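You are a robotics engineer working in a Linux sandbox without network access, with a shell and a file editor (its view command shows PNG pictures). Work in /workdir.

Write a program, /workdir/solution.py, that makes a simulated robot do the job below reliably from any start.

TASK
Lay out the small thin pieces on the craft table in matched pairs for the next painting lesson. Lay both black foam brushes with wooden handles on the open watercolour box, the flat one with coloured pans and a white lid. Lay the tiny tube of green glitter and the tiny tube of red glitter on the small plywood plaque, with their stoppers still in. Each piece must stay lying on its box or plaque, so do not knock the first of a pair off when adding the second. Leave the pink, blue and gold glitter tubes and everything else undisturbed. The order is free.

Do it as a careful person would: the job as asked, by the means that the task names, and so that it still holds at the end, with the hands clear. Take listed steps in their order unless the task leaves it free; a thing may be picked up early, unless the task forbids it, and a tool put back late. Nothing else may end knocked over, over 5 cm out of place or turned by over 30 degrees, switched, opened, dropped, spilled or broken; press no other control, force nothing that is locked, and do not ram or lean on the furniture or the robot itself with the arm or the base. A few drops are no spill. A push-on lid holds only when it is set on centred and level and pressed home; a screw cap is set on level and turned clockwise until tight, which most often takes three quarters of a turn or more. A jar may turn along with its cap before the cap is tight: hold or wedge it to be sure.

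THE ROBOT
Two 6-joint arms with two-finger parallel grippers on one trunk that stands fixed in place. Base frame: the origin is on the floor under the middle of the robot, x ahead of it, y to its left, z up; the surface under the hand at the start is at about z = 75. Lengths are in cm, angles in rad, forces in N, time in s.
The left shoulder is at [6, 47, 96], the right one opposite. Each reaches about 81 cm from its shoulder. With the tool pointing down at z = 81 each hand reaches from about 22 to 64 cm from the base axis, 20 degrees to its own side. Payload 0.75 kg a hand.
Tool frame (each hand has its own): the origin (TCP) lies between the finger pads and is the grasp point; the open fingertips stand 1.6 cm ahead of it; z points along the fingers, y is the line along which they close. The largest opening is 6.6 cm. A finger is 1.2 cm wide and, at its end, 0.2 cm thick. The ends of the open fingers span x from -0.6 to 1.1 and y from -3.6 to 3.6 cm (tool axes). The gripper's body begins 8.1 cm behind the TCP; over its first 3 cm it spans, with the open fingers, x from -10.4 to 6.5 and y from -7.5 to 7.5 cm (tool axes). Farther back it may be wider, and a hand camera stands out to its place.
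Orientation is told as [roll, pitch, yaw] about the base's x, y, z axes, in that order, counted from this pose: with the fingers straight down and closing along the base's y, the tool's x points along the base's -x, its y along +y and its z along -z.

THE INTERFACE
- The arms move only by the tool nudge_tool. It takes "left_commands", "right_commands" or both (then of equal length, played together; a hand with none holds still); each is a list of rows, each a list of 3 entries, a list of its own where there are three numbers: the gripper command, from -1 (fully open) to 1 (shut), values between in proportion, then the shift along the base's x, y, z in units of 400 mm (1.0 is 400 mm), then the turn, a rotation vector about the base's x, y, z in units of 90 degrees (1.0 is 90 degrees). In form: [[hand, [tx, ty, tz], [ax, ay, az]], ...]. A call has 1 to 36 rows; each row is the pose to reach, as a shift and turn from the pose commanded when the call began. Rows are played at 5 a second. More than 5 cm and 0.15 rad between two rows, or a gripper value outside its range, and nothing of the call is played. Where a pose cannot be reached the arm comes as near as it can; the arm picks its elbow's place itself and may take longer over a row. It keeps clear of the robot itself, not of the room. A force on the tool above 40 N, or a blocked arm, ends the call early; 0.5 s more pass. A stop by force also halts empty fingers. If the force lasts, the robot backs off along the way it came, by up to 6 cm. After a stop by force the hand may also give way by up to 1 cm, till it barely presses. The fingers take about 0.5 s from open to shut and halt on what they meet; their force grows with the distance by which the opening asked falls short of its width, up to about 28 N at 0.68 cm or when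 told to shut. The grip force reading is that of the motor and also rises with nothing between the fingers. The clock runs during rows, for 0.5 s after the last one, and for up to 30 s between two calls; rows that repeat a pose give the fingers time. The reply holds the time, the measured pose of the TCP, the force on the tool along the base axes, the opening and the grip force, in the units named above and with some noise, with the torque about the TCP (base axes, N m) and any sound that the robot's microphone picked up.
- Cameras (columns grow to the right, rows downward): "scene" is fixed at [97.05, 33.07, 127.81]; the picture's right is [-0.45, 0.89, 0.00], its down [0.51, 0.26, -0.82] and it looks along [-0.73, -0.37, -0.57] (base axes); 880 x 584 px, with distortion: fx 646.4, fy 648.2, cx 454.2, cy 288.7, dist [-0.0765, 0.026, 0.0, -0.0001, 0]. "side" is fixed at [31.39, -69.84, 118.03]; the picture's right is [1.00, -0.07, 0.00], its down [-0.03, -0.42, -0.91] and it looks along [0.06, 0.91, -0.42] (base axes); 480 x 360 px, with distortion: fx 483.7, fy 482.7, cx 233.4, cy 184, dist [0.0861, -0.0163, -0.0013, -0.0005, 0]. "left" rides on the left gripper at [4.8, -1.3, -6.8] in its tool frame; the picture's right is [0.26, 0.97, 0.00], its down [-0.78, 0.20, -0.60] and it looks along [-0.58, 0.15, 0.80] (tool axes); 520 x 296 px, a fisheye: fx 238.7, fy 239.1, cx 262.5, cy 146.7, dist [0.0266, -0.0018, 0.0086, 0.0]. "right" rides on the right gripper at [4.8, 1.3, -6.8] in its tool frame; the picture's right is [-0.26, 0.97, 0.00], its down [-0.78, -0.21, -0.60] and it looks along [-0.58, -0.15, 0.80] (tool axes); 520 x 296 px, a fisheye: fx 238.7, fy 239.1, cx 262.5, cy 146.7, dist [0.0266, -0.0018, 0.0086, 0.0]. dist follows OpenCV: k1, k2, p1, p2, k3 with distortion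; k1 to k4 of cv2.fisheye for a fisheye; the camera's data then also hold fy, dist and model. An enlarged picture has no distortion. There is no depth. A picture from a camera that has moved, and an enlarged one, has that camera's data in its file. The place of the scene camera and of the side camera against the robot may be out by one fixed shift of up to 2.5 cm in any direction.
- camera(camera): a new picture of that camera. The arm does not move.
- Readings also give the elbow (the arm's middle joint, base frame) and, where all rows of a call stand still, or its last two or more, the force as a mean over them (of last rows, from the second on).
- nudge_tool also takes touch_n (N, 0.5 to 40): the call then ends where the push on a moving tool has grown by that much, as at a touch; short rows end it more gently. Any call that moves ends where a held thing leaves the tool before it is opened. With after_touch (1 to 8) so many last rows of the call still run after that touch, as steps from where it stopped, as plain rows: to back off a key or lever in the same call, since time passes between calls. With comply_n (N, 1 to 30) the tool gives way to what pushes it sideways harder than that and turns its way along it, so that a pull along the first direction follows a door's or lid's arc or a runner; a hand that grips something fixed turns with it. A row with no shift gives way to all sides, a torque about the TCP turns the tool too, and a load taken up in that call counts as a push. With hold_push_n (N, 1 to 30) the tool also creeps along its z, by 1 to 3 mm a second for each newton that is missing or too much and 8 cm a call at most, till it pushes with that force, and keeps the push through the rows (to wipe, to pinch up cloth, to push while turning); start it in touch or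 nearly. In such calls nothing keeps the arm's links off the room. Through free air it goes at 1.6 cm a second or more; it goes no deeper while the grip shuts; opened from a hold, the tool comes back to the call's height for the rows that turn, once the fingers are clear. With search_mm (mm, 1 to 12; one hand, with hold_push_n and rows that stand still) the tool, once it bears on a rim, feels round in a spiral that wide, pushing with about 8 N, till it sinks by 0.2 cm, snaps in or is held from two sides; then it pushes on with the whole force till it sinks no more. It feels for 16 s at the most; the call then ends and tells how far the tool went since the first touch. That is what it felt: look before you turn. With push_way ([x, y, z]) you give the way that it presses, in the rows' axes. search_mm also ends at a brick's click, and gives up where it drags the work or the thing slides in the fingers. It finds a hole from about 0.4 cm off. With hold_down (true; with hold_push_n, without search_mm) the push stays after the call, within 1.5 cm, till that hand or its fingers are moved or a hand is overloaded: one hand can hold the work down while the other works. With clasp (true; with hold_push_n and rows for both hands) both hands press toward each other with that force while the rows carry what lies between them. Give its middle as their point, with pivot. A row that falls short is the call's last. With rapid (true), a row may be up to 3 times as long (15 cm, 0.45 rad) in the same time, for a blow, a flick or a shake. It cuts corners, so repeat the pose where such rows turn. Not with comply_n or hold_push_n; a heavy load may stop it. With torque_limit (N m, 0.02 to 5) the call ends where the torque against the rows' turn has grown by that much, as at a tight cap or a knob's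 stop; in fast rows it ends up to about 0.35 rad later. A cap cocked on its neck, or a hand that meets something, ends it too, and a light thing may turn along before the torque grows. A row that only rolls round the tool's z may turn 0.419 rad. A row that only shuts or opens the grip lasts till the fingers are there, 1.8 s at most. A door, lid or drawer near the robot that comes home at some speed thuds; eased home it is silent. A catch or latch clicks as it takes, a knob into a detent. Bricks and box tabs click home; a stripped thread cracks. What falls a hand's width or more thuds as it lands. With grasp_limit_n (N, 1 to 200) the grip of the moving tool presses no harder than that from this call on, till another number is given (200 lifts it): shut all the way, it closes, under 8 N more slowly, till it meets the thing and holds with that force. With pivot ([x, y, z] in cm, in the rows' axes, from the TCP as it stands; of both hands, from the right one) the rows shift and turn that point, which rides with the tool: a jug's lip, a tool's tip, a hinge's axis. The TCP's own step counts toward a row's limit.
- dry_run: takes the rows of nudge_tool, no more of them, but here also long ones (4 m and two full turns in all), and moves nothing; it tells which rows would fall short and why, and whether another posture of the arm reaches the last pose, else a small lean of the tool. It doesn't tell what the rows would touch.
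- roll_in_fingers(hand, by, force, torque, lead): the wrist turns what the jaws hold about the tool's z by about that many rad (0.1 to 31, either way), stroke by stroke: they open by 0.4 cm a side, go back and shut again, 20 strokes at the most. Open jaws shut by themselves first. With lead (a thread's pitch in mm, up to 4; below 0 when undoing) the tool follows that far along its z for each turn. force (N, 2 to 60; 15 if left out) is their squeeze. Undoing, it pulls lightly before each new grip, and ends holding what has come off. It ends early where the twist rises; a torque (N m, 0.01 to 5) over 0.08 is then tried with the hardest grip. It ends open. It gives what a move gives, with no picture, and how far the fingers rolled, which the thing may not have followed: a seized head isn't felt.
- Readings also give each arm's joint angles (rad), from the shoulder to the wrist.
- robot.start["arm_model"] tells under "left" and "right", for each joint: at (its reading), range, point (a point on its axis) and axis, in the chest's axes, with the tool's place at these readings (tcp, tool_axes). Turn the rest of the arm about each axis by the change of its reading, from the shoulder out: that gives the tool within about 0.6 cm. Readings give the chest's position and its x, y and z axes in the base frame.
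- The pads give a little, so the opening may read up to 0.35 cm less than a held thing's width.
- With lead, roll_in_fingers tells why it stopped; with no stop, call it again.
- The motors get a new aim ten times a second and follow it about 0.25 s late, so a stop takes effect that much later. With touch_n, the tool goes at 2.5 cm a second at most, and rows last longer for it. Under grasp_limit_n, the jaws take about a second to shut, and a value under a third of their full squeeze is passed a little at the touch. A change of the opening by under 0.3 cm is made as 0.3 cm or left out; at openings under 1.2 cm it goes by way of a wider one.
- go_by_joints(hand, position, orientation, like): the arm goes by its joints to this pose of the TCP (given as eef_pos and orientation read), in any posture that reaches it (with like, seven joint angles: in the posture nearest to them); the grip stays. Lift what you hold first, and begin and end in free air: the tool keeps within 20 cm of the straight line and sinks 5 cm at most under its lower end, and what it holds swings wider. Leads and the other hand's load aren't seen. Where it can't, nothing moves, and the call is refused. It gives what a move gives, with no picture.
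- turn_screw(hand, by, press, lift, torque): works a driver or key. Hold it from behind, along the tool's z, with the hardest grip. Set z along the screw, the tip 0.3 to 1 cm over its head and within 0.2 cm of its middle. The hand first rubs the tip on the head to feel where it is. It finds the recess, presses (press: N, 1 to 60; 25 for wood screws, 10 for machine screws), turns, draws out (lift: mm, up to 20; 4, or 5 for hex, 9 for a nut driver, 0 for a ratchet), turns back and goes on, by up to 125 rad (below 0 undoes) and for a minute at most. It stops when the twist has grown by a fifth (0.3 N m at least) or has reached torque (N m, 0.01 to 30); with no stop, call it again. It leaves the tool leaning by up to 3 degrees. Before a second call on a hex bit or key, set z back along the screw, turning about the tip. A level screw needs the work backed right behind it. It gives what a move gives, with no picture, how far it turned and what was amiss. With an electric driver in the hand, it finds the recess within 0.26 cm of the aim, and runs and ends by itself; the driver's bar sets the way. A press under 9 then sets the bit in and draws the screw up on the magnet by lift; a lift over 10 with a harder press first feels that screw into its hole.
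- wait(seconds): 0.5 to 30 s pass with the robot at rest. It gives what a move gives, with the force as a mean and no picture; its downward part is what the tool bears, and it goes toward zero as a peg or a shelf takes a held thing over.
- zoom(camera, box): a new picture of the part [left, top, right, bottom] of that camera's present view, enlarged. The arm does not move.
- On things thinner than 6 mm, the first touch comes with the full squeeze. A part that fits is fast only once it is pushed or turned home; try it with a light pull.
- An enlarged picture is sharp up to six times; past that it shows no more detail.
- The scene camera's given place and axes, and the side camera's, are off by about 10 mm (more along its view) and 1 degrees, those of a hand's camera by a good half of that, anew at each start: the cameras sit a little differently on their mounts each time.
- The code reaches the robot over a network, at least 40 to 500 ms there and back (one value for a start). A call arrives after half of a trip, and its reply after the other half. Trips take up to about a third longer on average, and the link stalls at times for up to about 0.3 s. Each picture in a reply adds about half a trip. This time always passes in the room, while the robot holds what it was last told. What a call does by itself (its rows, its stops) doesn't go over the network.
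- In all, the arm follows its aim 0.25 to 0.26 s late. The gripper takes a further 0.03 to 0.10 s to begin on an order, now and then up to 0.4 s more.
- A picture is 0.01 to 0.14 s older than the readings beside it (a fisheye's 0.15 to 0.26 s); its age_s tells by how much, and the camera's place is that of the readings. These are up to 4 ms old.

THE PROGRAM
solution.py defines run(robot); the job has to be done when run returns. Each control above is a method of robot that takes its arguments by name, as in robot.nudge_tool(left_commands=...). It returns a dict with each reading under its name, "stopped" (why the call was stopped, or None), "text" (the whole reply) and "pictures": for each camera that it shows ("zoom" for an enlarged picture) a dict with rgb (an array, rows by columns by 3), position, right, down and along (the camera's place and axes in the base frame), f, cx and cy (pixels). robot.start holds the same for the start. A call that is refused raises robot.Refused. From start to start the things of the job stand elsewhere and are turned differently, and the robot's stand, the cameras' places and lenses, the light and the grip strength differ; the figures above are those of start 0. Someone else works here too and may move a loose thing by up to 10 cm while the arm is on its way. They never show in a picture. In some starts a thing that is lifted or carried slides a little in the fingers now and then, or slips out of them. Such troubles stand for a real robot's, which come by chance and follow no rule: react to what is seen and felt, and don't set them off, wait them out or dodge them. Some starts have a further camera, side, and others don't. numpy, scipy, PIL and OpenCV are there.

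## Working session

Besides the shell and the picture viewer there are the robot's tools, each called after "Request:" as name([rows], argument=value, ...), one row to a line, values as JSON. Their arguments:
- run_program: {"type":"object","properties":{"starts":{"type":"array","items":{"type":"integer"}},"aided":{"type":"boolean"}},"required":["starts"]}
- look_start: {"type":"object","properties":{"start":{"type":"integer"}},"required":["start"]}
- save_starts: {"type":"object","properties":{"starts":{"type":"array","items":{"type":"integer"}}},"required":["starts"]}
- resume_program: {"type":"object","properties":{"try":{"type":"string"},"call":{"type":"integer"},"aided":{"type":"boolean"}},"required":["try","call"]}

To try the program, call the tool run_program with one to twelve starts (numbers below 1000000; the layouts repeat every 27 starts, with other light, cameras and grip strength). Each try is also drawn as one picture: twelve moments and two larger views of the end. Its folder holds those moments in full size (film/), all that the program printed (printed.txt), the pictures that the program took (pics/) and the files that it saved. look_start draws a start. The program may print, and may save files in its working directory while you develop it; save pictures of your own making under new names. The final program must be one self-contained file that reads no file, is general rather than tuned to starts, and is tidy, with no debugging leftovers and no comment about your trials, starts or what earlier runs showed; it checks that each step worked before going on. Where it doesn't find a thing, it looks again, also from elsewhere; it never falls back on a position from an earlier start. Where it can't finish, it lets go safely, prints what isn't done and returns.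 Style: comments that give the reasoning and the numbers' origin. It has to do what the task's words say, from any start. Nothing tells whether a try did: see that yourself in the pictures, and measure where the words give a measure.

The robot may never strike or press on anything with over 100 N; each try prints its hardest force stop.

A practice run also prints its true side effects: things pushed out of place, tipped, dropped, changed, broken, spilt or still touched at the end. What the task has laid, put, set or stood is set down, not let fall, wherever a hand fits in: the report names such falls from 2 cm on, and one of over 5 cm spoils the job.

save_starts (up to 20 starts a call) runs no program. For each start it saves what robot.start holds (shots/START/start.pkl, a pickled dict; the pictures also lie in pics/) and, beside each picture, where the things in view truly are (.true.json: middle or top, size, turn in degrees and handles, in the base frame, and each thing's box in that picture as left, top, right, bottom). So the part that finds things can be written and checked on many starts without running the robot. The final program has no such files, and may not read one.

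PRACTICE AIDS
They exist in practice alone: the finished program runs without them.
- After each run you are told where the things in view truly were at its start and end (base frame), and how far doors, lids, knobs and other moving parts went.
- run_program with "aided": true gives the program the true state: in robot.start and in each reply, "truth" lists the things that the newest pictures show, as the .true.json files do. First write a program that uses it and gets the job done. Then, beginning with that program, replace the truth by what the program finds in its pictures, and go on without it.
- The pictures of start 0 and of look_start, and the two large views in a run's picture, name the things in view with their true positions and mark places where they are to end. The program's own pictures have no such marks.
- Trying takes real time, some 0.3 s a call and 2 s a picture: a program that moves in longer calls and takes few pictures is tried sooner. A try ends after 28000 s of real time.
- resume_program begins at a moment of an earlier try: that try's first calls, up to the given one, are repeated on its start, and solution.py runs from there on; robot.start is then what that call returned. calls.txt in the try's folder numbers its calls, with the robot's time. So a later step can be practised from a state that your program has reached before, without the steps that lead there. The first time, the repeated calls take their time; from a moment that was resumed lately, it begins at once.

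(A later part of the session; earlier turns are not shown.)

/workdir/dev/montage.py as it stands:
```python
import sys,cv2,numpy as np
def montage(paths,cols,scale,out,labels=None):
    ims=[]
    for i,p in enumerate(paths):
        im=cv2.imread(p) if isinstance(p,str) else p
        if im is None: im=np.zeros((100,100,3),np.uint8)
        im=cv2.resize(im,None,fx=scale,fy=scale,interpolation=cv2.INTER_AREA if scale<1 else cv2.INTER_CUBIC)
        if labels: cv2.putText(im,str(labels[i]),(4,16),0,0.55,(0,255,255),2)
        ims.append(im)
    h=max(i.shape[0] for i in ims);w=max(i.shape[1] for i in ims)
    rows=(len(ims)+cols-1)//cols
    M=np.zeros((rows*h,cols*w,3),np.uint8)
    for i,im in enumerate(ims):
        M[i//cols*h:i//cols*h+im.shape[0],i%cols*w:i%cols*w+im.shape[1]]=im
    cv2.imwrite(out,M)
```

View /workdir/view/m1.png

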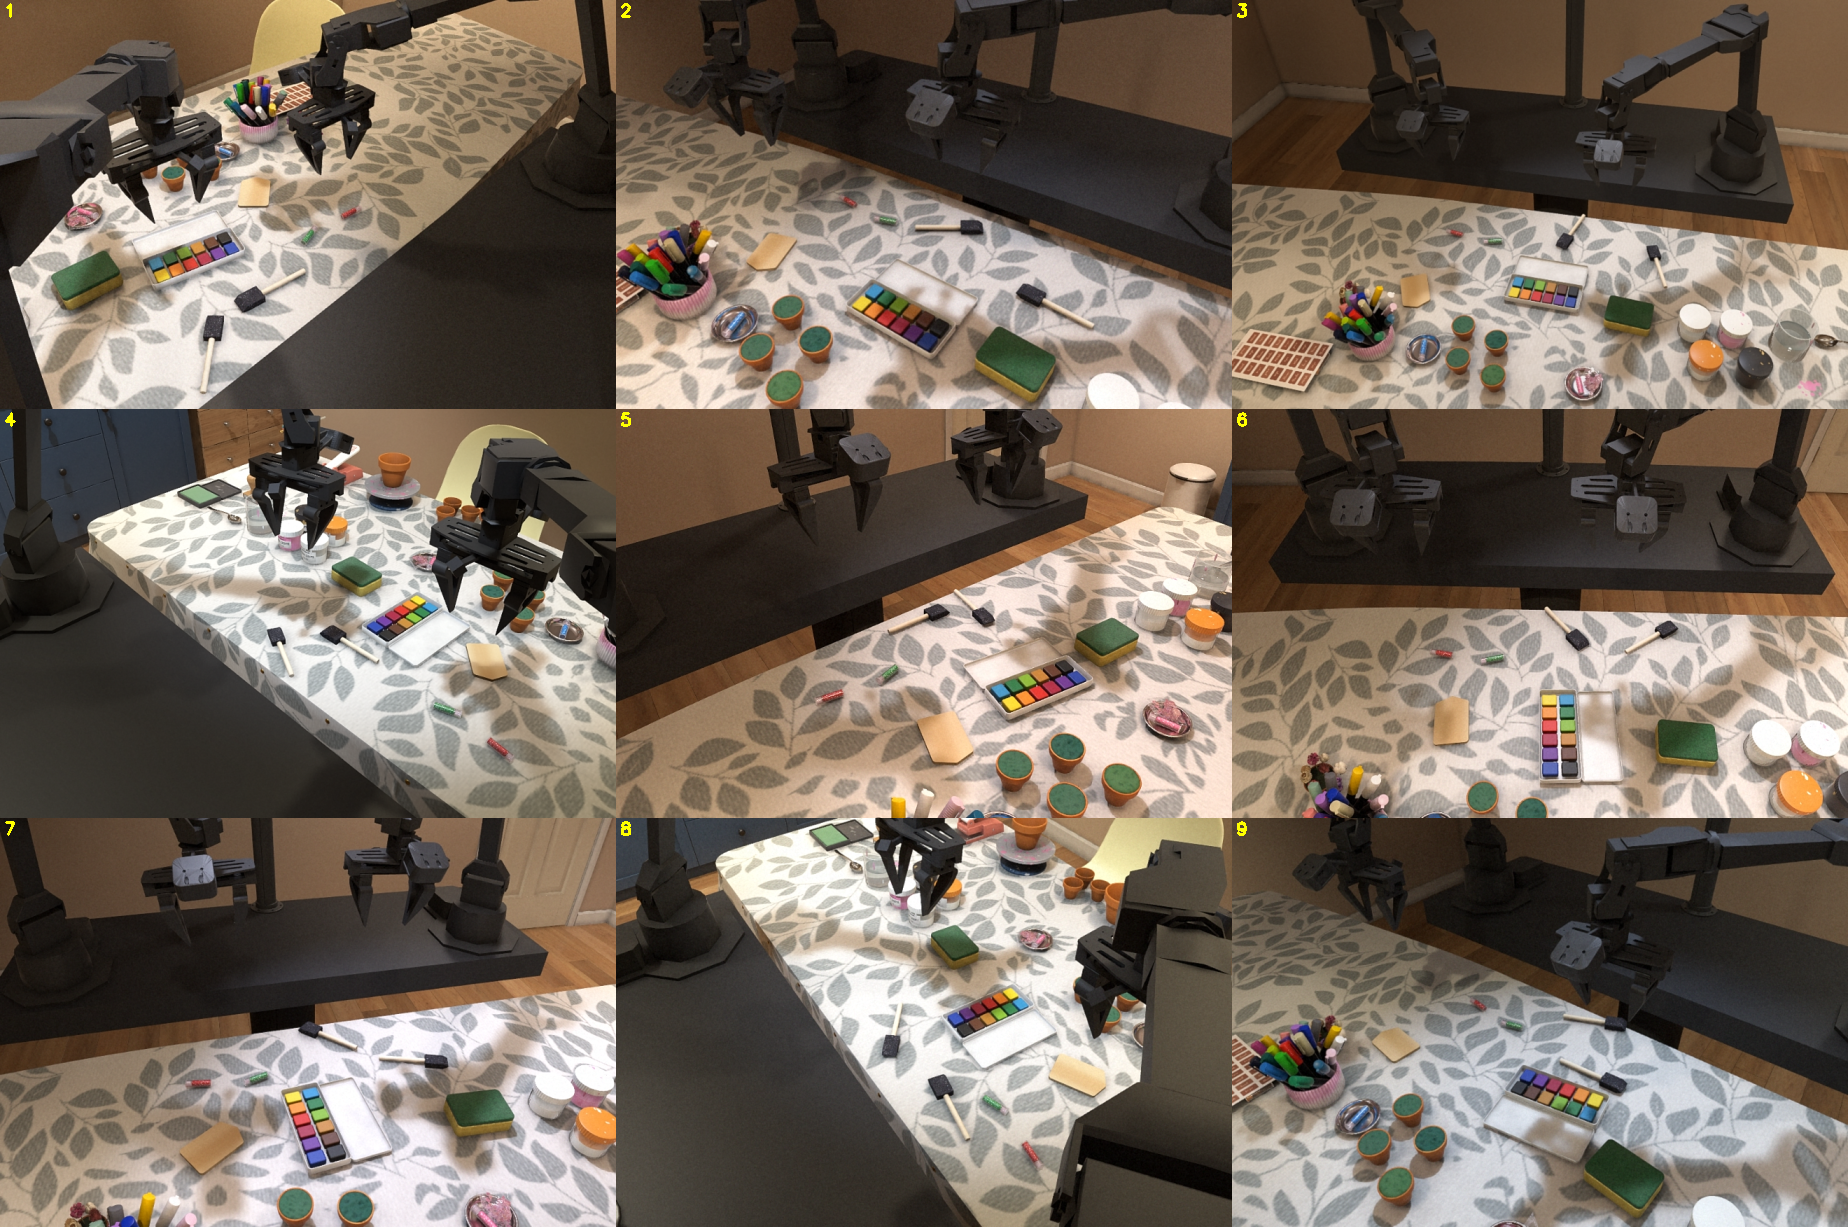

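View /workdir/view/m2.png

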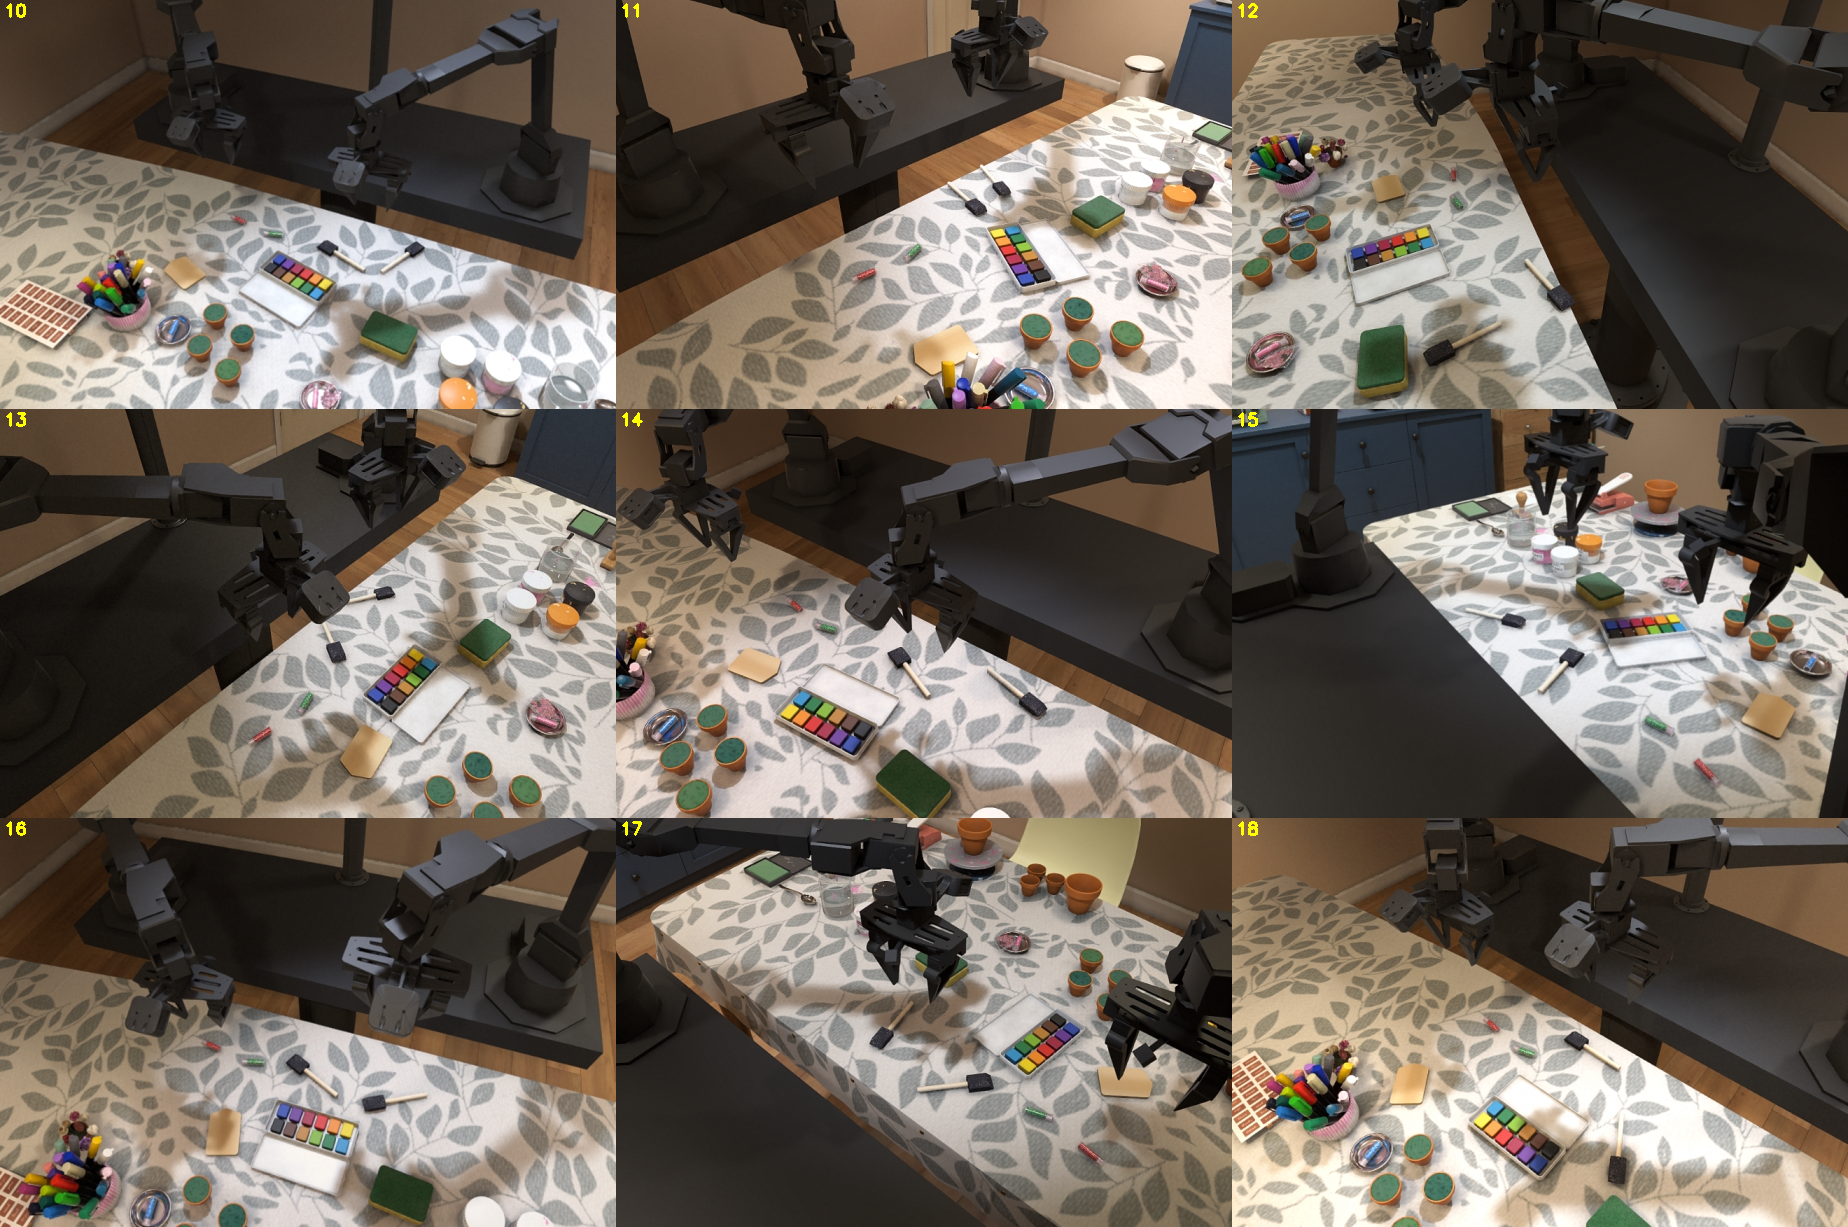

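View /workdir/view/m3.png

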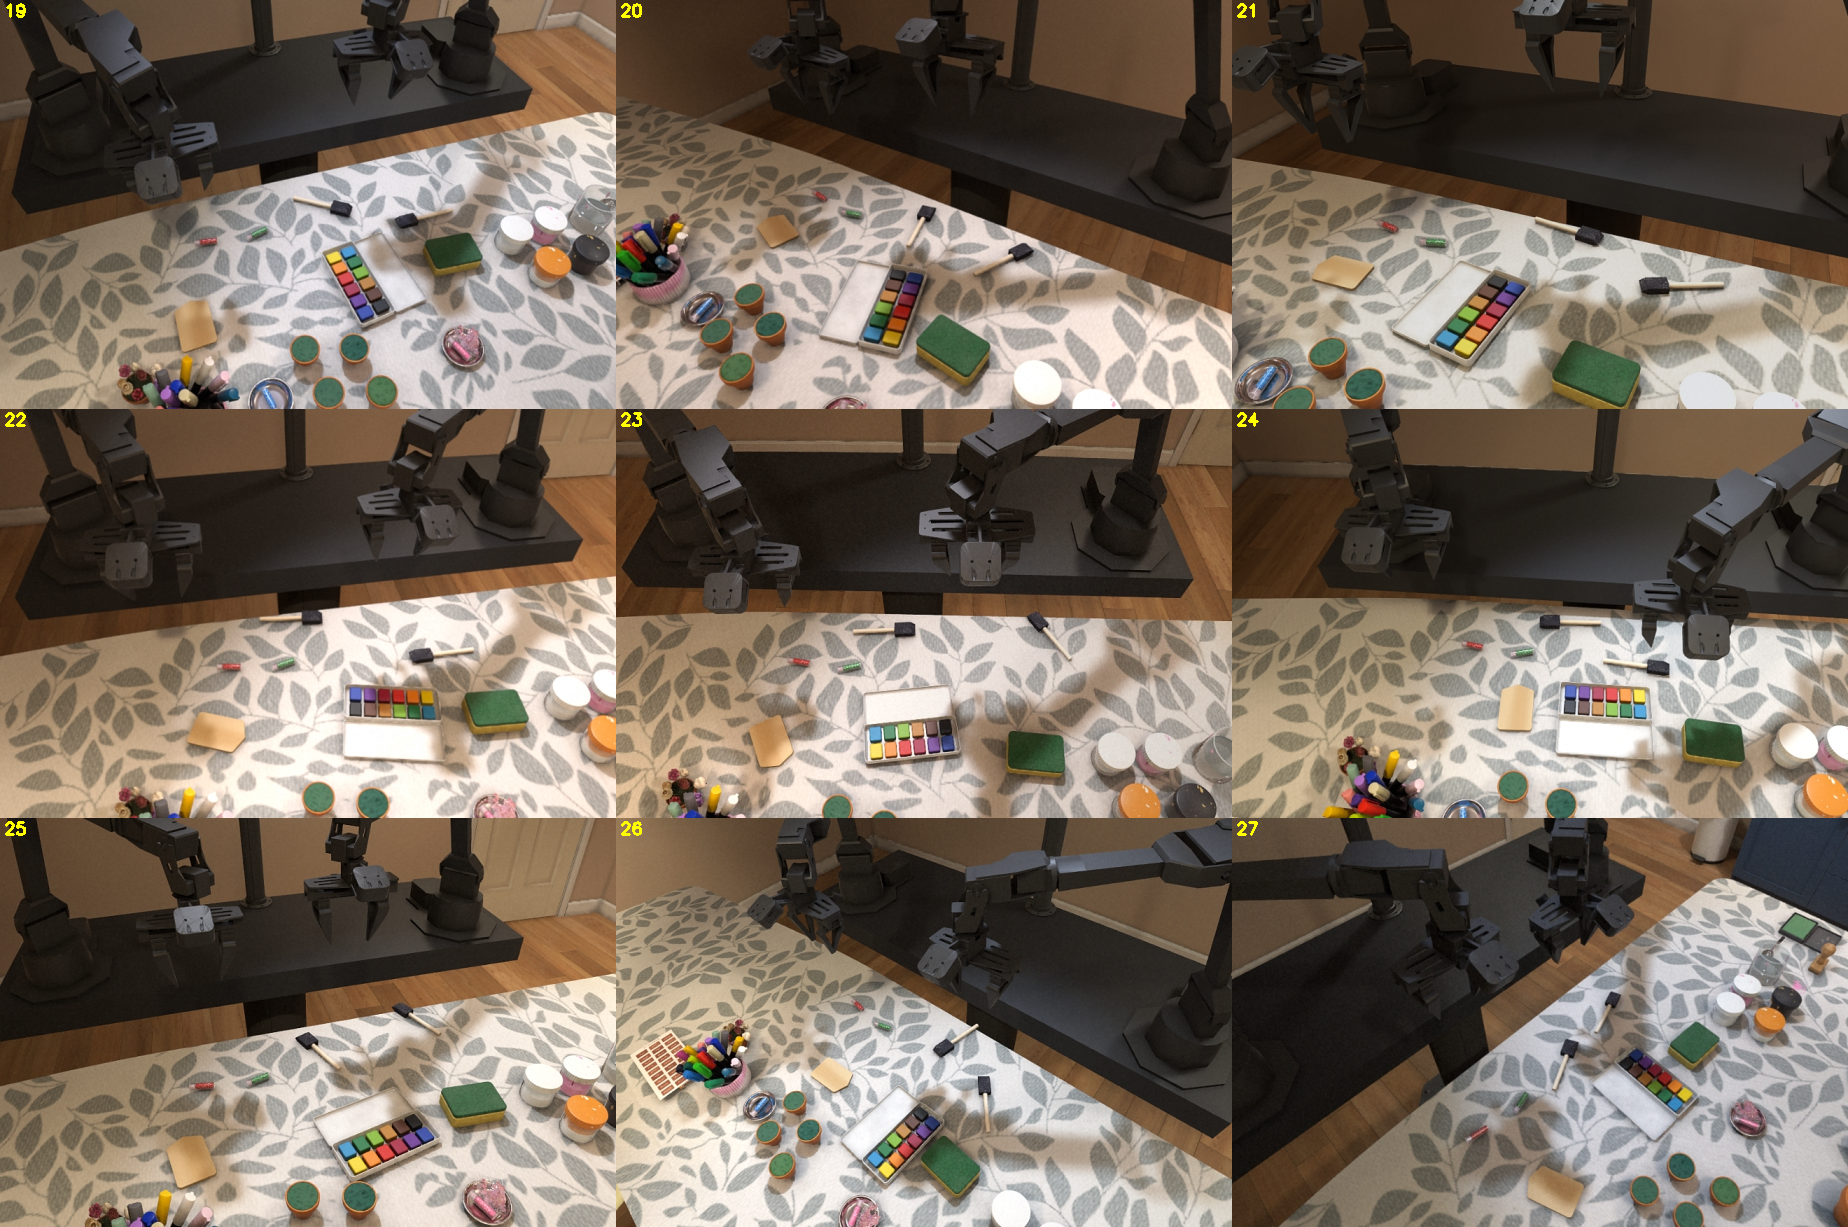

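```bash
cd /workdir; cat > dev/truth.py <<'E'
import json,glob,pickle,numpy as np
def truth(s):
    th=[]
    for f in sorted(glob.glob(f'/workdir/shots/{s}/pics/*.true.json')):
        for t in json.load(open(f))['things']:
            if not any(t['name']==u['name'] and t['centre']==u['centre'] for u in th): th.append(t)
    return th
def start(s): return pickle.load(open(f'/workdir/shots/{s}/start.pkl','rb'))
E
python3 -c "
import sys; sys.path.insert(0,'dev')
from truth import *
names=set()
for s in range(30):
    th=truth(s); d=start(s)
    names|={t['name'] for t in th}
    o=f'{s:2d} '
    for n,a in (('foam brush','B'),('paint box','P'),('glitter tube','T'),('plywood plaque','Q')):
        for t in sorted([t for t in th if t['name']==n],key=lambda t:t['centre'][1]):
            o+='%s(%.0f,%.0f,%.1f;%d) '%(a,*t['centre'],t['yaw'])
    print(o, len(d['pictures']))
print(names)
for s in range(0,30,3):
    d=start(s); print(d['left_eef_pos'],d['right_eef_pos'],d['left_orientation'],d['right_orientation'],d['chest position'],d['left_width'],d['pictures']['left']['f'],d['pictures']['left']['cx'],d['pictures']['left']['rgb'].shape)
for s in (1,2,3,4):
  for t in truth(s):
    if t['name'] in ('foam brush','paint box','glitter tube','plywood plaque','stopper'): print(s,{k:v for k,v in t.items() if k!='box'})
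"
```

```text
 0 B(40,2,75.6;-65) B(38,19,75.6;-72) P(56,8,75.8;176) T(40,-20,75.6;165) T(41,-10,75.6;-170) Q(56,-18,75.3;-161)  4
 1 B(31,8,75.6;-99) B(28,22,75.6;136) P(48,12,75.8;-103) T(35,-15,75.6;165) T(36,-5,75.6;-170) Q(52,-6,75.3;-44)  4
 2 B(26,1,75.6;-59) B(34,25,75.6;85) P(45,6,75.8;87) T(30,-20,75.6;165) T(31,-10,75.6;-170) Q(49,-23,75.3;16)  4
 3 B(28,8,75.6;163) B(36,29,75.6;17) P(46,5,75.8;88) T(35,-20,75.6;165) T(36,-10,75.6;-170) Q(54,-23,75.3;28)  4
 4 B(41,6,75.6;-89) B(32,14,75.6;-117) P(54,0,75.8;176) T(40,-25,75.6;165) T(41,-15,75.6;-170) Q(55,-14,75.3;-138)  4
 5 B(26,2,75.6;-92) B(29,13,75.6;171) P(49,8,75.8;80) T(35,-20,75.6;165) T(36,-10,75.6;-170) Q(52,-11,75.3;-18)  4
 6 B(27,4,75.6;-142) B(30,21,75.6;-56) P(51,6,75.8;3) T(35,-20,75.6;165) T(36,-10,75.6;-170) Q(49,-16,75.3;-172)  4
 7 B(27,5,75.6;45) B(37,19,75.6;-110) P(48,1,75.8;5) T(35,-20,75.6;165) T(36,-10,75.6;-170) Q(48,-18,75.3;124)  4
 8 B(30,-7,75.6;-102) B(31,12,75.6;49) P(47,3,75.8;177) T(35,-20,75.6;165) T(36,-10,75.6;-170) Q(51,-14,75.3;-64)  4
 9 B(25,-3,75.6;-67) B(38,4,75.6;-87) P(49,3,75.8;-80) T(35,-25,75.6;165) T(36,-15,75.6;-170) Q(53,-30,75.3;-97)  4
10 B(36,12,75.6;73) B(31,25,75.6;-26) P(49,5,75.8;-102) T(35,-15,75.6;165) T(36,-5,75.6;-170) Q(54,-18,75.3;-110)  4
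11 B(34,4,75.6;171) B(33,14,75.6;160) P(55,2,75.8;-24) T(40,-25,75.6;165) T(41,-15,75.6;-170) Q(60,-25,75.3;-102)  4
12 B(29,12,75.6;-73) B(45,19,75.6;-166) P(54,-1,75.8;8) T(40,-25,75.6;165) T(41,-15,75.6;-170) Q(55,-25,75.3;-82)  4
13 B(28,4,75.6;151) B(26,18,75.6;-119) P(49,6,75.8;-90) T(35,-20,75.6;165) T(36,-10,75.6;-170) Q(50,-10,75.3;-79)  4
14 B(35,5,75.6;67) B(28,22,75.6;-104) P(48,0,75.8;97) T(35,-25,75.6;165) T(36,-15,75.6;-170) Q(50,-19,75.3;103)  4
15 B(31,9,75.6;-157) B(30,30,75.6;121) P(50,6,75.8;155) T(35,-20,75.6;165) T(36,-10,75.6;-170) Q(52,-18,75.3;16)  4
16 B(35,8,75.6;66) B(35,24,75.6;119) P(49,11,75.8;-90) T(35,-15,75.6;165) T(36,-5,75.6;-170) Q(51,-4,75.3;-161)  4
17 B(36,-1,75.6;138) B(40,16,75.6;10) P(54,-4,75.8;-8) T(40,-25,75.6;165) T(41,-15,75.6;-170) Q(56,-23,75.3;-55)  4
18 B(27,5,75.6;88) B(41,20,75.6;-150) P(47,6,75.8;91) T(35,-15,75.6;165) T(36,-5,75.6;-170) Q(55,-17,75.3;-139)  4
19 B(32,-0,75.6;-125) B(42,19,75.6;90) P(52,3,75.8;7) T(35,-25,75.6;165) T(36,-15,75.6;-170) Q(51,-30,75.3;-176)  4
20 B(36,4,75.6;13) B(36,22,75.6;-27) P(56,8,75.8;-162) T(40,-20,75.6;165) T(41,-10,75.6;-170) Q(52,-20,75.3;-109)  4
21 B(24,-0,75.6;-97) B(31,21,75.6;113) P(47,-8,75.8;173) T(35,-30,75.6;165) T(36,-20,75.6;-170) Q(47,-30,75.3;-86)  4
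22 B(24,-7,75.6;-97) B(38,20,75.6;90) P(51,6,75.8;-103) T(35,-20,75.6;165) T(36,-10,75.6;-170) Q(48,-22,75.3;68)  4
23 B(27,-4,75.6;-86) B(27,30,75.6;32) P(47,2,75.8;98) T(35,-20,75.6;165) T(36,-10,75.6;-170) Q(51,-22,75.3;29)  4
24 B(22,-6,75.6;93) B(32,7,75.6;-96) P(44,1,75.8;-90) T(30,-25,75.6;165) T(31,-15,75.6;-170) Q(42,-15,75.3;-177)  4
25 B(36,3,75.6;21) B(32,26,75.6;23) P(57,6,75.8;101) T(40,-20,75.6;165) T(41,-10,75.6;-170) Q(55,-23,75.3;-168)  4
26 B(28,6,75.6;169) B(37,21,75.6;39) P(54,11,75.8;178) T(35,-20,75.6;165) T(36,-10,75.6;-170) Q(53,-9,75.3;93)  4
27 B(40,2,75.6;-65) B(38,19,75.6;-72) P(56,8,75.8;176) T(40,-20,75.6;165) T(41,-10,75.6;-170) Q(56,-18,75.3;-161)  4
28 B(31,8,75.6;-99) B(28,22,75.6;136) P(48,12,75.8;-103) T(35,-15,75.6;165) T(36,-5,75.6;-170) Q(52,-6,75.3;-44)  4
29 B(26,1,75.6;-59) B(34,25,75.6;85) P(45,6,75.8;87) T(30,-20,75.6;165) T(31,-10,75.6;-170) Q(49,-23,75.3;16)  4
{'seed head', 'white marker cap', 'stopper', 'pale pink marker cap', 'small cotton boll', 'glitter tube', 'grey marker cap', 'bunny tail', 'lemon yellow marker cap', 'sponge', 'statice sprig', 'white paint jar lid', 'royal blue marker cap', 'petrol marker cap', 'cotton boll', 'lilac marker cap', 'white paint jar', 'straw flower', 'paint box', 'mint marker cap', 'clay-filled pot', 'foam brush', 'plywood plaque'}
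[34.15, 9.34, 101.21] [38.23, -22.89, 96.67] [0.011, 0.007, -0.002] [-0.007, 0.007, 0.002] [0.01, -0.01, 96.0] 6.6 238.7 262.5 (296, 520, 3)
[37.69, 18.13, 99.73] [36.33, -20.78, 100.69] [0.007, 0.009, -0.002] [-0.007, 0.007, 0.0] [-0.02, -0.0, 96.0] 6.6 238.7 262.5 (296, 520, 3)
[33.69, 10.93, 102.8] [35.86, -21.5, 103.84] [0.012, 0.007, -0.002] [-0.007, 0.005, 0.002] [0.0, -0.01, 95.99] 6.59 238.7 262.5 (296, 520, 3)
[40.99, 8.18, 94.83] [45.51, -36.39, 96.64] [0.012, 0.01, -0.001] [-0.002, 0.009, 0.0] [-0.0, -0.0, 95.97] 6.59 238.7 262.5 (296, 520, 3)
[33.2, 12.31, 103.07] [42.6, -20.93, 94.98] [0.009, 0.007, -0.002] [-0.003, 0.011, 0.002] [-0.01, -0.01, 96.02] 6.59 238.7 262.5 (296, 520, 3)
[33.35, 11.98, 102.5] [39.1, -14.73, 98.13] [0.01, 0.007, -0.002] [-0.01, 0.011, 0.0] [0.01, 0.01, 96.02] 6.6 238.7 262.5 (296, 520, 3)
[33.67, 11.03, 100.67] [38.48, -16.15, 97.3] [0.012, 0.007, -0.002] [-0.009, 0.01, 0.0] [0.01, -0.01, 95.98] 6.59 238.7 262.5 (296, 520, 3)
[28.91, 2.44, 104.54] [42.71, -29.42, 98.85] [0.012, 0.007, -0.002] [-0.005, 0.01, 0.002] [0.02, -0.01, 96.0] 6.61 238.7 262.5 (296, 520, 3)
[40.56, 10.03, 94.63] [34.86, -30.7, 100.35] [0.011, 0.011, -0.002] [-0.007, 0.007, 0.002] [-0.02, -0.01, 96.0] 6.6 238.7 262.5 (296, 520, 3)
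[34.12, 9.34, 98.36] [32.67, -13.65, 102.21] [0.01, 0.007, -0.003] [-0.009, 0.005, 0.0] [0.01, 0.03, 96.01] 6.6 238.7 262.5 (296, 520, 3)
1 {'name': 'foam brush', 'centre': [31.0, 7.7, 75.6], 'size': [12.8, 2.8, 1.2], 'yaw': -99.0, 'tilt': 0, 'foot_top_z': [75.0, 76.2]}
1 {'name': 'paint box', 'centre': [48.5, 12.3, 75.8], 'size': [16.5, 13.4, 1.6], 'yaw': -103.0, 'tilt': 0, 'foot_top_z': [75.0, 76.6]}
1 {'name': 'foam brush', 'centre': [28.1, 22.2, 75.6], 'size': [12.8, 2.5, 1.2], 'yaw': 136.0, 'tilt': 1, 'foot_top_z': [74.8, 76.3]}
1 {'name': 'glitter tube', 'centre': [35.6, -5.1, 75.6], 'size': [1.2, 1.2, 4.4], 'yaw': -170.0, 'tilt': 89, 'foot_top_z': [74.9, 76.4]}
1 {'name': 'plywood plaque', 'centre': [52.5, -6.3, 75.3], 'size': [9.2, 6.0, 0.6], 'yaw': -44.0, 'tilt': 0, 'foot_top_z': [75.0, 75.6]}
1 {'name': 'glitter tube', 'centre': [34.7, -15.1, 75.6], 'size': [1.2, 1.2, 4.4], 'yaw': 165.0, 'tilt': 89, 'foot_top_z': [74.9, 76.4]}
1 {'name': 'stopper', 'centre': [36.3, -7.3, 75.7], 'size': [1.4, 1.4, 0.2], 'yaw': -170.0, 'tilt': 89, 'foot_top_z': [74.9, 76.5]}
1 {'name': 'stopper', 'centre': [34.3, -17.4, 75.7], 'size': [1.4, 1.4, 0.2], 'yaw': 165.0, 'tilt': 89, 'foot_top_z': [74.9, 76.5]}
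2 {'name': 'foam brush', 'centre': [26.1, 1.3, 75.6], 'size': [12.8, 2.8, 1.2], 'yaw': -59.0, 'tilt': 0, 'foot_top_z': [75.0, 76.2]}
2 {'name': 'paint box', 'centre': [45.2, 5.6, 75.8], 'size': [16.5, 13.4, 1.6], 'yaw': 87.0, 'tilt': 0, 'foot_top_z': [75.0, 76.6]}
2 {'name': 'foam brush', 'centre': [34.2, 25.2, 75.6], 'size': [12.8, 2.5, 1.2], 'yaw': 85.0, 'tilt': 1, 'foot_top_z': [74.8, 76.3]}
2 {'name': 'glitter tube', 'centre': [30.6, -10.1, 75.6], 'size': [1.2, 1.2, 4.4], 'yaw': -170.0, 'tilt': 89, 'foot_top_z': [74.9, 76.4]}
2 {'name': 'plywood plaque', 'centre': [48.6, -22.7, 75.3], 'size': [9.2, 6.0, 0.6], 'yaw': 16.0, 'tilt': 0, 'foot_top_z': [75.0, 75.6]}
2 {'name': 'glitter tube', 'centre': [29.7, -20.1, 75.6], 'size': [1.2, 1.2, 4.4], 'yaw': 165.0, 'tilt': 89, 'foot_top_z': [74.9, 76.4]}
3 {'name': 'foam brush', 'centre': [28.4, 8.1, 75.6], 'size': [12.8, 2.8, 1.2], 'yaw': 163.0, 'tilt': 0, 'foot_top_z': [75.0, 76.2]}
3 {'name': 'paint box', 'centre': [45.9, 5.4, 75.8], 'size': [16.5, 13.4, 1.6], 'yaw': 88.0, 'tilt': 0, 'foot_top_z': [75.0, 76.6]}
3 {'name': 'foam brush', 'centre': [36.2, 29.4, 75.6], 'size': [12.8, 2.5, 1.2], 'yaw': 17.0, 'tilt': 1, 'foot_top_z': [74.8, 76.3]}
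3 {'name': 'glitter tube', 'centre': [35.6, -10.1, 75.6], 'size': [1.2, 1.2, 4.4], 'yaw': -170.0, 'tilt': 89, 'foot_top_z': [74.9, 76.4]}
3 {'name': 'plywood plaque', 'centre': [54.0, -22.8, 75.3], 'size': [9.2, 6.0, 0.6], 'yaw': 28.0, 'tilt': 0, 'foot_top_z': [75.0, 75.6]}
3 {'name': 'glitter tube', 'centre': [34.7, -20.2, 75.6], 'size': [1.2, 1.2, 4.4], 'yaw': 165.0, 'tilt': 89, 'foot_top_z': [74.9, 76.4]}
3 {'name': 'stopper', 'centre': [34.3, -22.4, 75.7], 'size': [1.4, 1.4, 0.2], 'yaw': 165.0, 'tilt': 89, 'foot_top_z': [74.9, 76.5]}
3 {'name': 'stopper', 'centre': [36.3, -12.3, 75.7], 'size': [1.4, 1.4, 0.2], 'yaw': -170.0, 'tilt': 89, 'foot_top_z': [74.9, 76.5]}
4 {'name': 'foam brush', 'centre': [41.3, 6.1, 75.6], 'size': [12.8, 2.8, 1.2], 'yaw': -89.0, 'tilt': 0, 'foot_top_z': [75.0, 76.2]}
4 {'name': 'paint box', 'centre': [53.7, 0.4, 75.8], 'size': [16.5, 13.4, 1.6], 'yaw': 176.0, 'tilt': 0, 'foot_top_z': [75.0, 76.6]}
4 {'name': 'foam brush', 'centre': [31.5, 13.6, 75.6], 'size': [12.8, 2.5, 1.2], 'yaw': -117.0, 'tilt': 1, 'foot_top_z': [74.8, 76.3]}
4 {'name': 'glitter tube', 'centre': [40.6, -15.1, 75.6], 'size': [1.2, 1.2, 4.4], 'yaw': -170.0, 'tilt': 89, 'foot_top_z': [74.9, 76.4]}
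4 {'name': 'plywood plaque', 'centre': [55.2, -13.9, 75.3], 'size': [9.2, 6.0, 0.6], 'yaw': -138.0, 'tilt': 0, 'foot_top_z': [75.0, 75.6]}
4 {'name': 'glitter tube', 'centre': [39.7, -25.2, 75.6], 'size': [1.2, 1.2, 4.4], 'yaw': 165.0, 'tilt': 89, 'foot_top_z': [74.9, 76.4]}
4 {'name': 'stopper', 'centre': [41.2, -17.3, 75.7], 'size': [1.4, 1.4, 0.2], 'yaw': -170.0, 'tilt': 89, 'foot_top_z': [74.9, 76.5]}
4 {'name': 'stopper', 'centre': [39.3, -27.4, 75.7], 'size': [1.4, 1.4, 0.2], 'yaw': 165.0, 'tilt': 89, 'foot_top_z': [74.9, 76.5]}
```

```bash
cd /workdir; python3 -c "
import sys; sys.path.insert(0,'dev')
from montage import *
montage([f'shots/{i}/pics/000_{c}.png' for i in range(0,6) for c in ('right','left')],3,1.2,'view/m1.png',[f'{i}{c}' for i in range(0,6) for c in 'RL'])
"
```

```text
(no output)
```

View /workdir/view/m1.png

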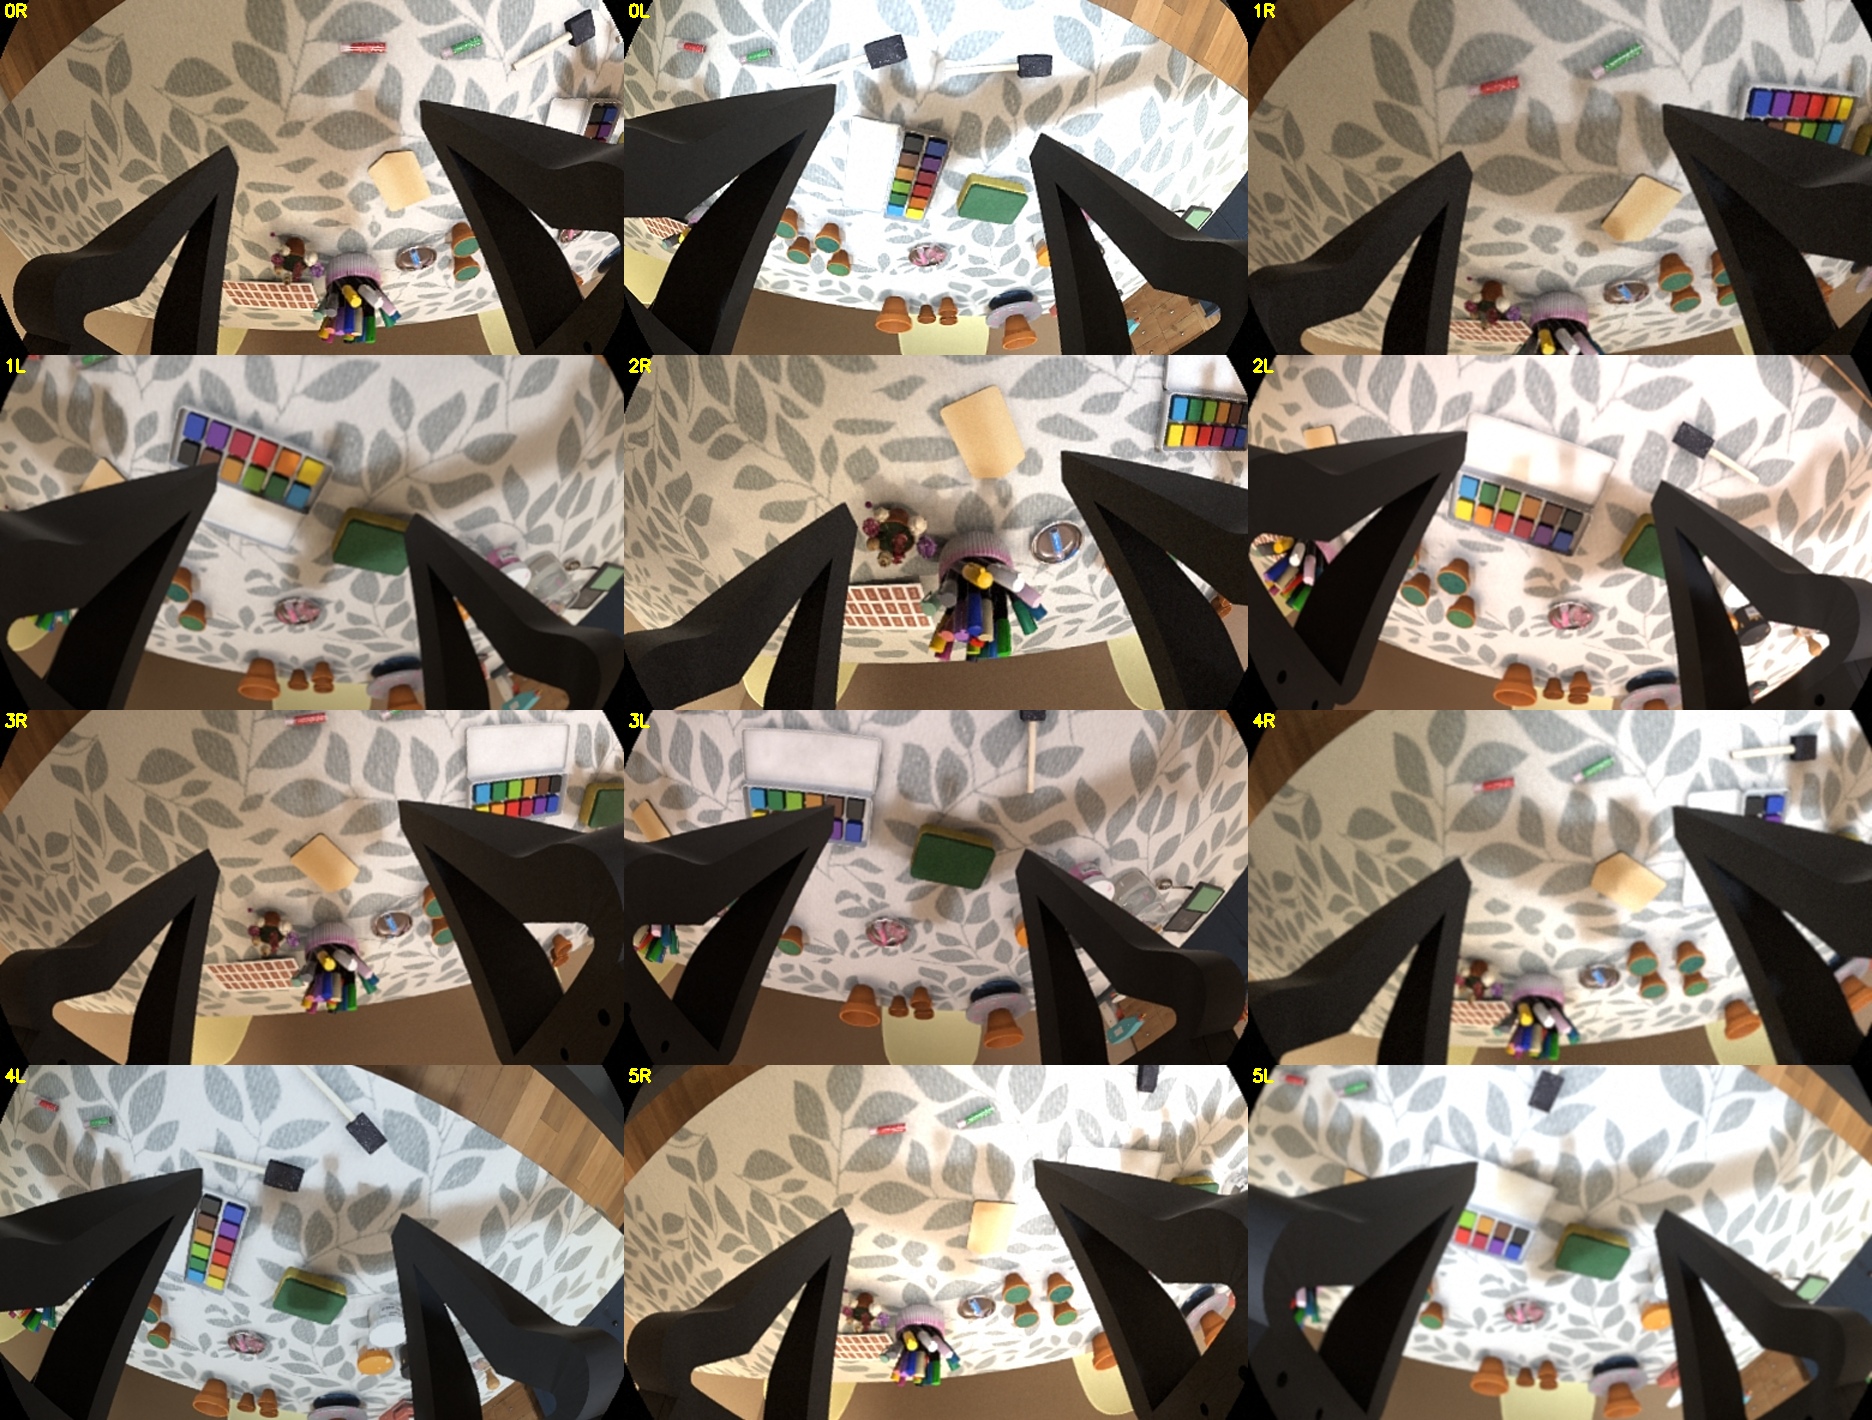

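```bash
cd /workdir; cat > solution.py <<'E'
import numpy as np, pickle, os, time, cv2
from scipy.spatial.transform import Rotation as Rot
LOG=[]
def proj(p,X):
    d=np.array(X)-p['position']; c=np.array([d@p['right'],d@p['down'],d@p['along']])
    return np.array([p['cx']+p['f']*c[0]/c[2],p['cy']+p['f']*c[1]/c[2]])
def run(robot):
    print(os.getcwd(), os.listdir('.'), [m for m in dir(robot) if not m.startswith('_')])
    st=robot.start
    def call(name,**kw):
        t=time.time(); r=getattr(robot,name)(**kw); LOG.append((name,kw,r))
        print('---',name,{k:v for k,v in kw.items() if 'commands' not in k},'real %.1f'%(time.time()-t),list(r.get('pictures',{})),r.get('stopped'))
        return r
    T=st['truth']; print(type(T), str(T)[:600])
    things=T if isinstance(T,list) else T['things']
    sc=st['pictures']['scene']
    for t in things:
        if t['name'] in('foam brush','paint box','glitter tube','plywood plaque'):
            u=proj(sc,t['centre']); w=110 if t['name']=='paint box' else 73
            r=call('zoom',camera='scene',box=[int(u[0]-w),int(u[1]-w*2/3),int(u[0]+w),int(u[1]+w*2/3)])
    print(r['text']); print({k:(v if k!='rgb' else v.shape) for k,v in r['pictures']['zoom'].items()})
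    tube=[t for t in things if t['name']=='glitter tube'][1]
    cur=st
    def move(hand,target,grip=-1,n=None,**kw):
        nonlocal cur
        d=np.array(target)-cur[hand+'_eef_pos']
        n=n or max(1,int(np.ceil(np.linalg.norm(d)/2.5)))
        rows=[[grip,list(d*(i+1)/n/40),[0,0,0]] for i in range(n)]
        cur=call('nudge_tool',**{hand+'_commands':rows},**kw)
        print('target',np.round(target,2),'t',cur['time'],cur[hand+'_eef_pos'],cur[hand+'_orientation'],cur[hand+'_contact_force'],cur[hand+'_width'],cur[hand+'_grip_force'])
    c=np.array(tube['centre'])
    move('right',c+[-3,0,12]); print(cur['text'])
    r=call('camera',camera='right'); print(r['text'])
    r=call('zoom',camera='right',box=[130,0,390,148]); print({k:(v if k!='rgb' else v.shape) for k,v in r['pictures']['zoom'].items()})
    r=call('zoom',camera='right',box=[0,0,520,296]); print({k:(v if k!='rgb' else v.shape) for k,v in r['pictures']['zoom'].items()})
    r=call('dry_run',right_commands=[[-1,[0.7,0.3,0],[0,0,0]]]); print(r['text'], list(r))
    p=c+[0,-7,0]
    move('right',p+[0,0,7],grip=0)
    move('right',p+[0,0,4],grip=0)
    move('right',p+[0,0,-1],grip=0,n=10,touch_n=3); print(cur['text'])
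    cur=call('wait',seconds=0.5); print(cur['text'])
    for i in range(4):
        move('right',np.array(cur['right_eef_pos'])+[0,0,0.2],grip=0)
    move('right',np.array(cur['right_eef_pos'])+[0,0,0],grip=0.6,n=3)
    move('right',np.array(cur['right_eef_pos'])+[0,0,0],grip=1,n=3)
    move('right',p+[0,0,5],grip=1)
    move('right',p+[0,0,-1],grip=1,n=12,touch_n=3)
    move('right',p+[0,0,10],grip=1)
    pickle.dump(LOG,open('log.pkl','wb'))
E
```

```text
(no output)
```

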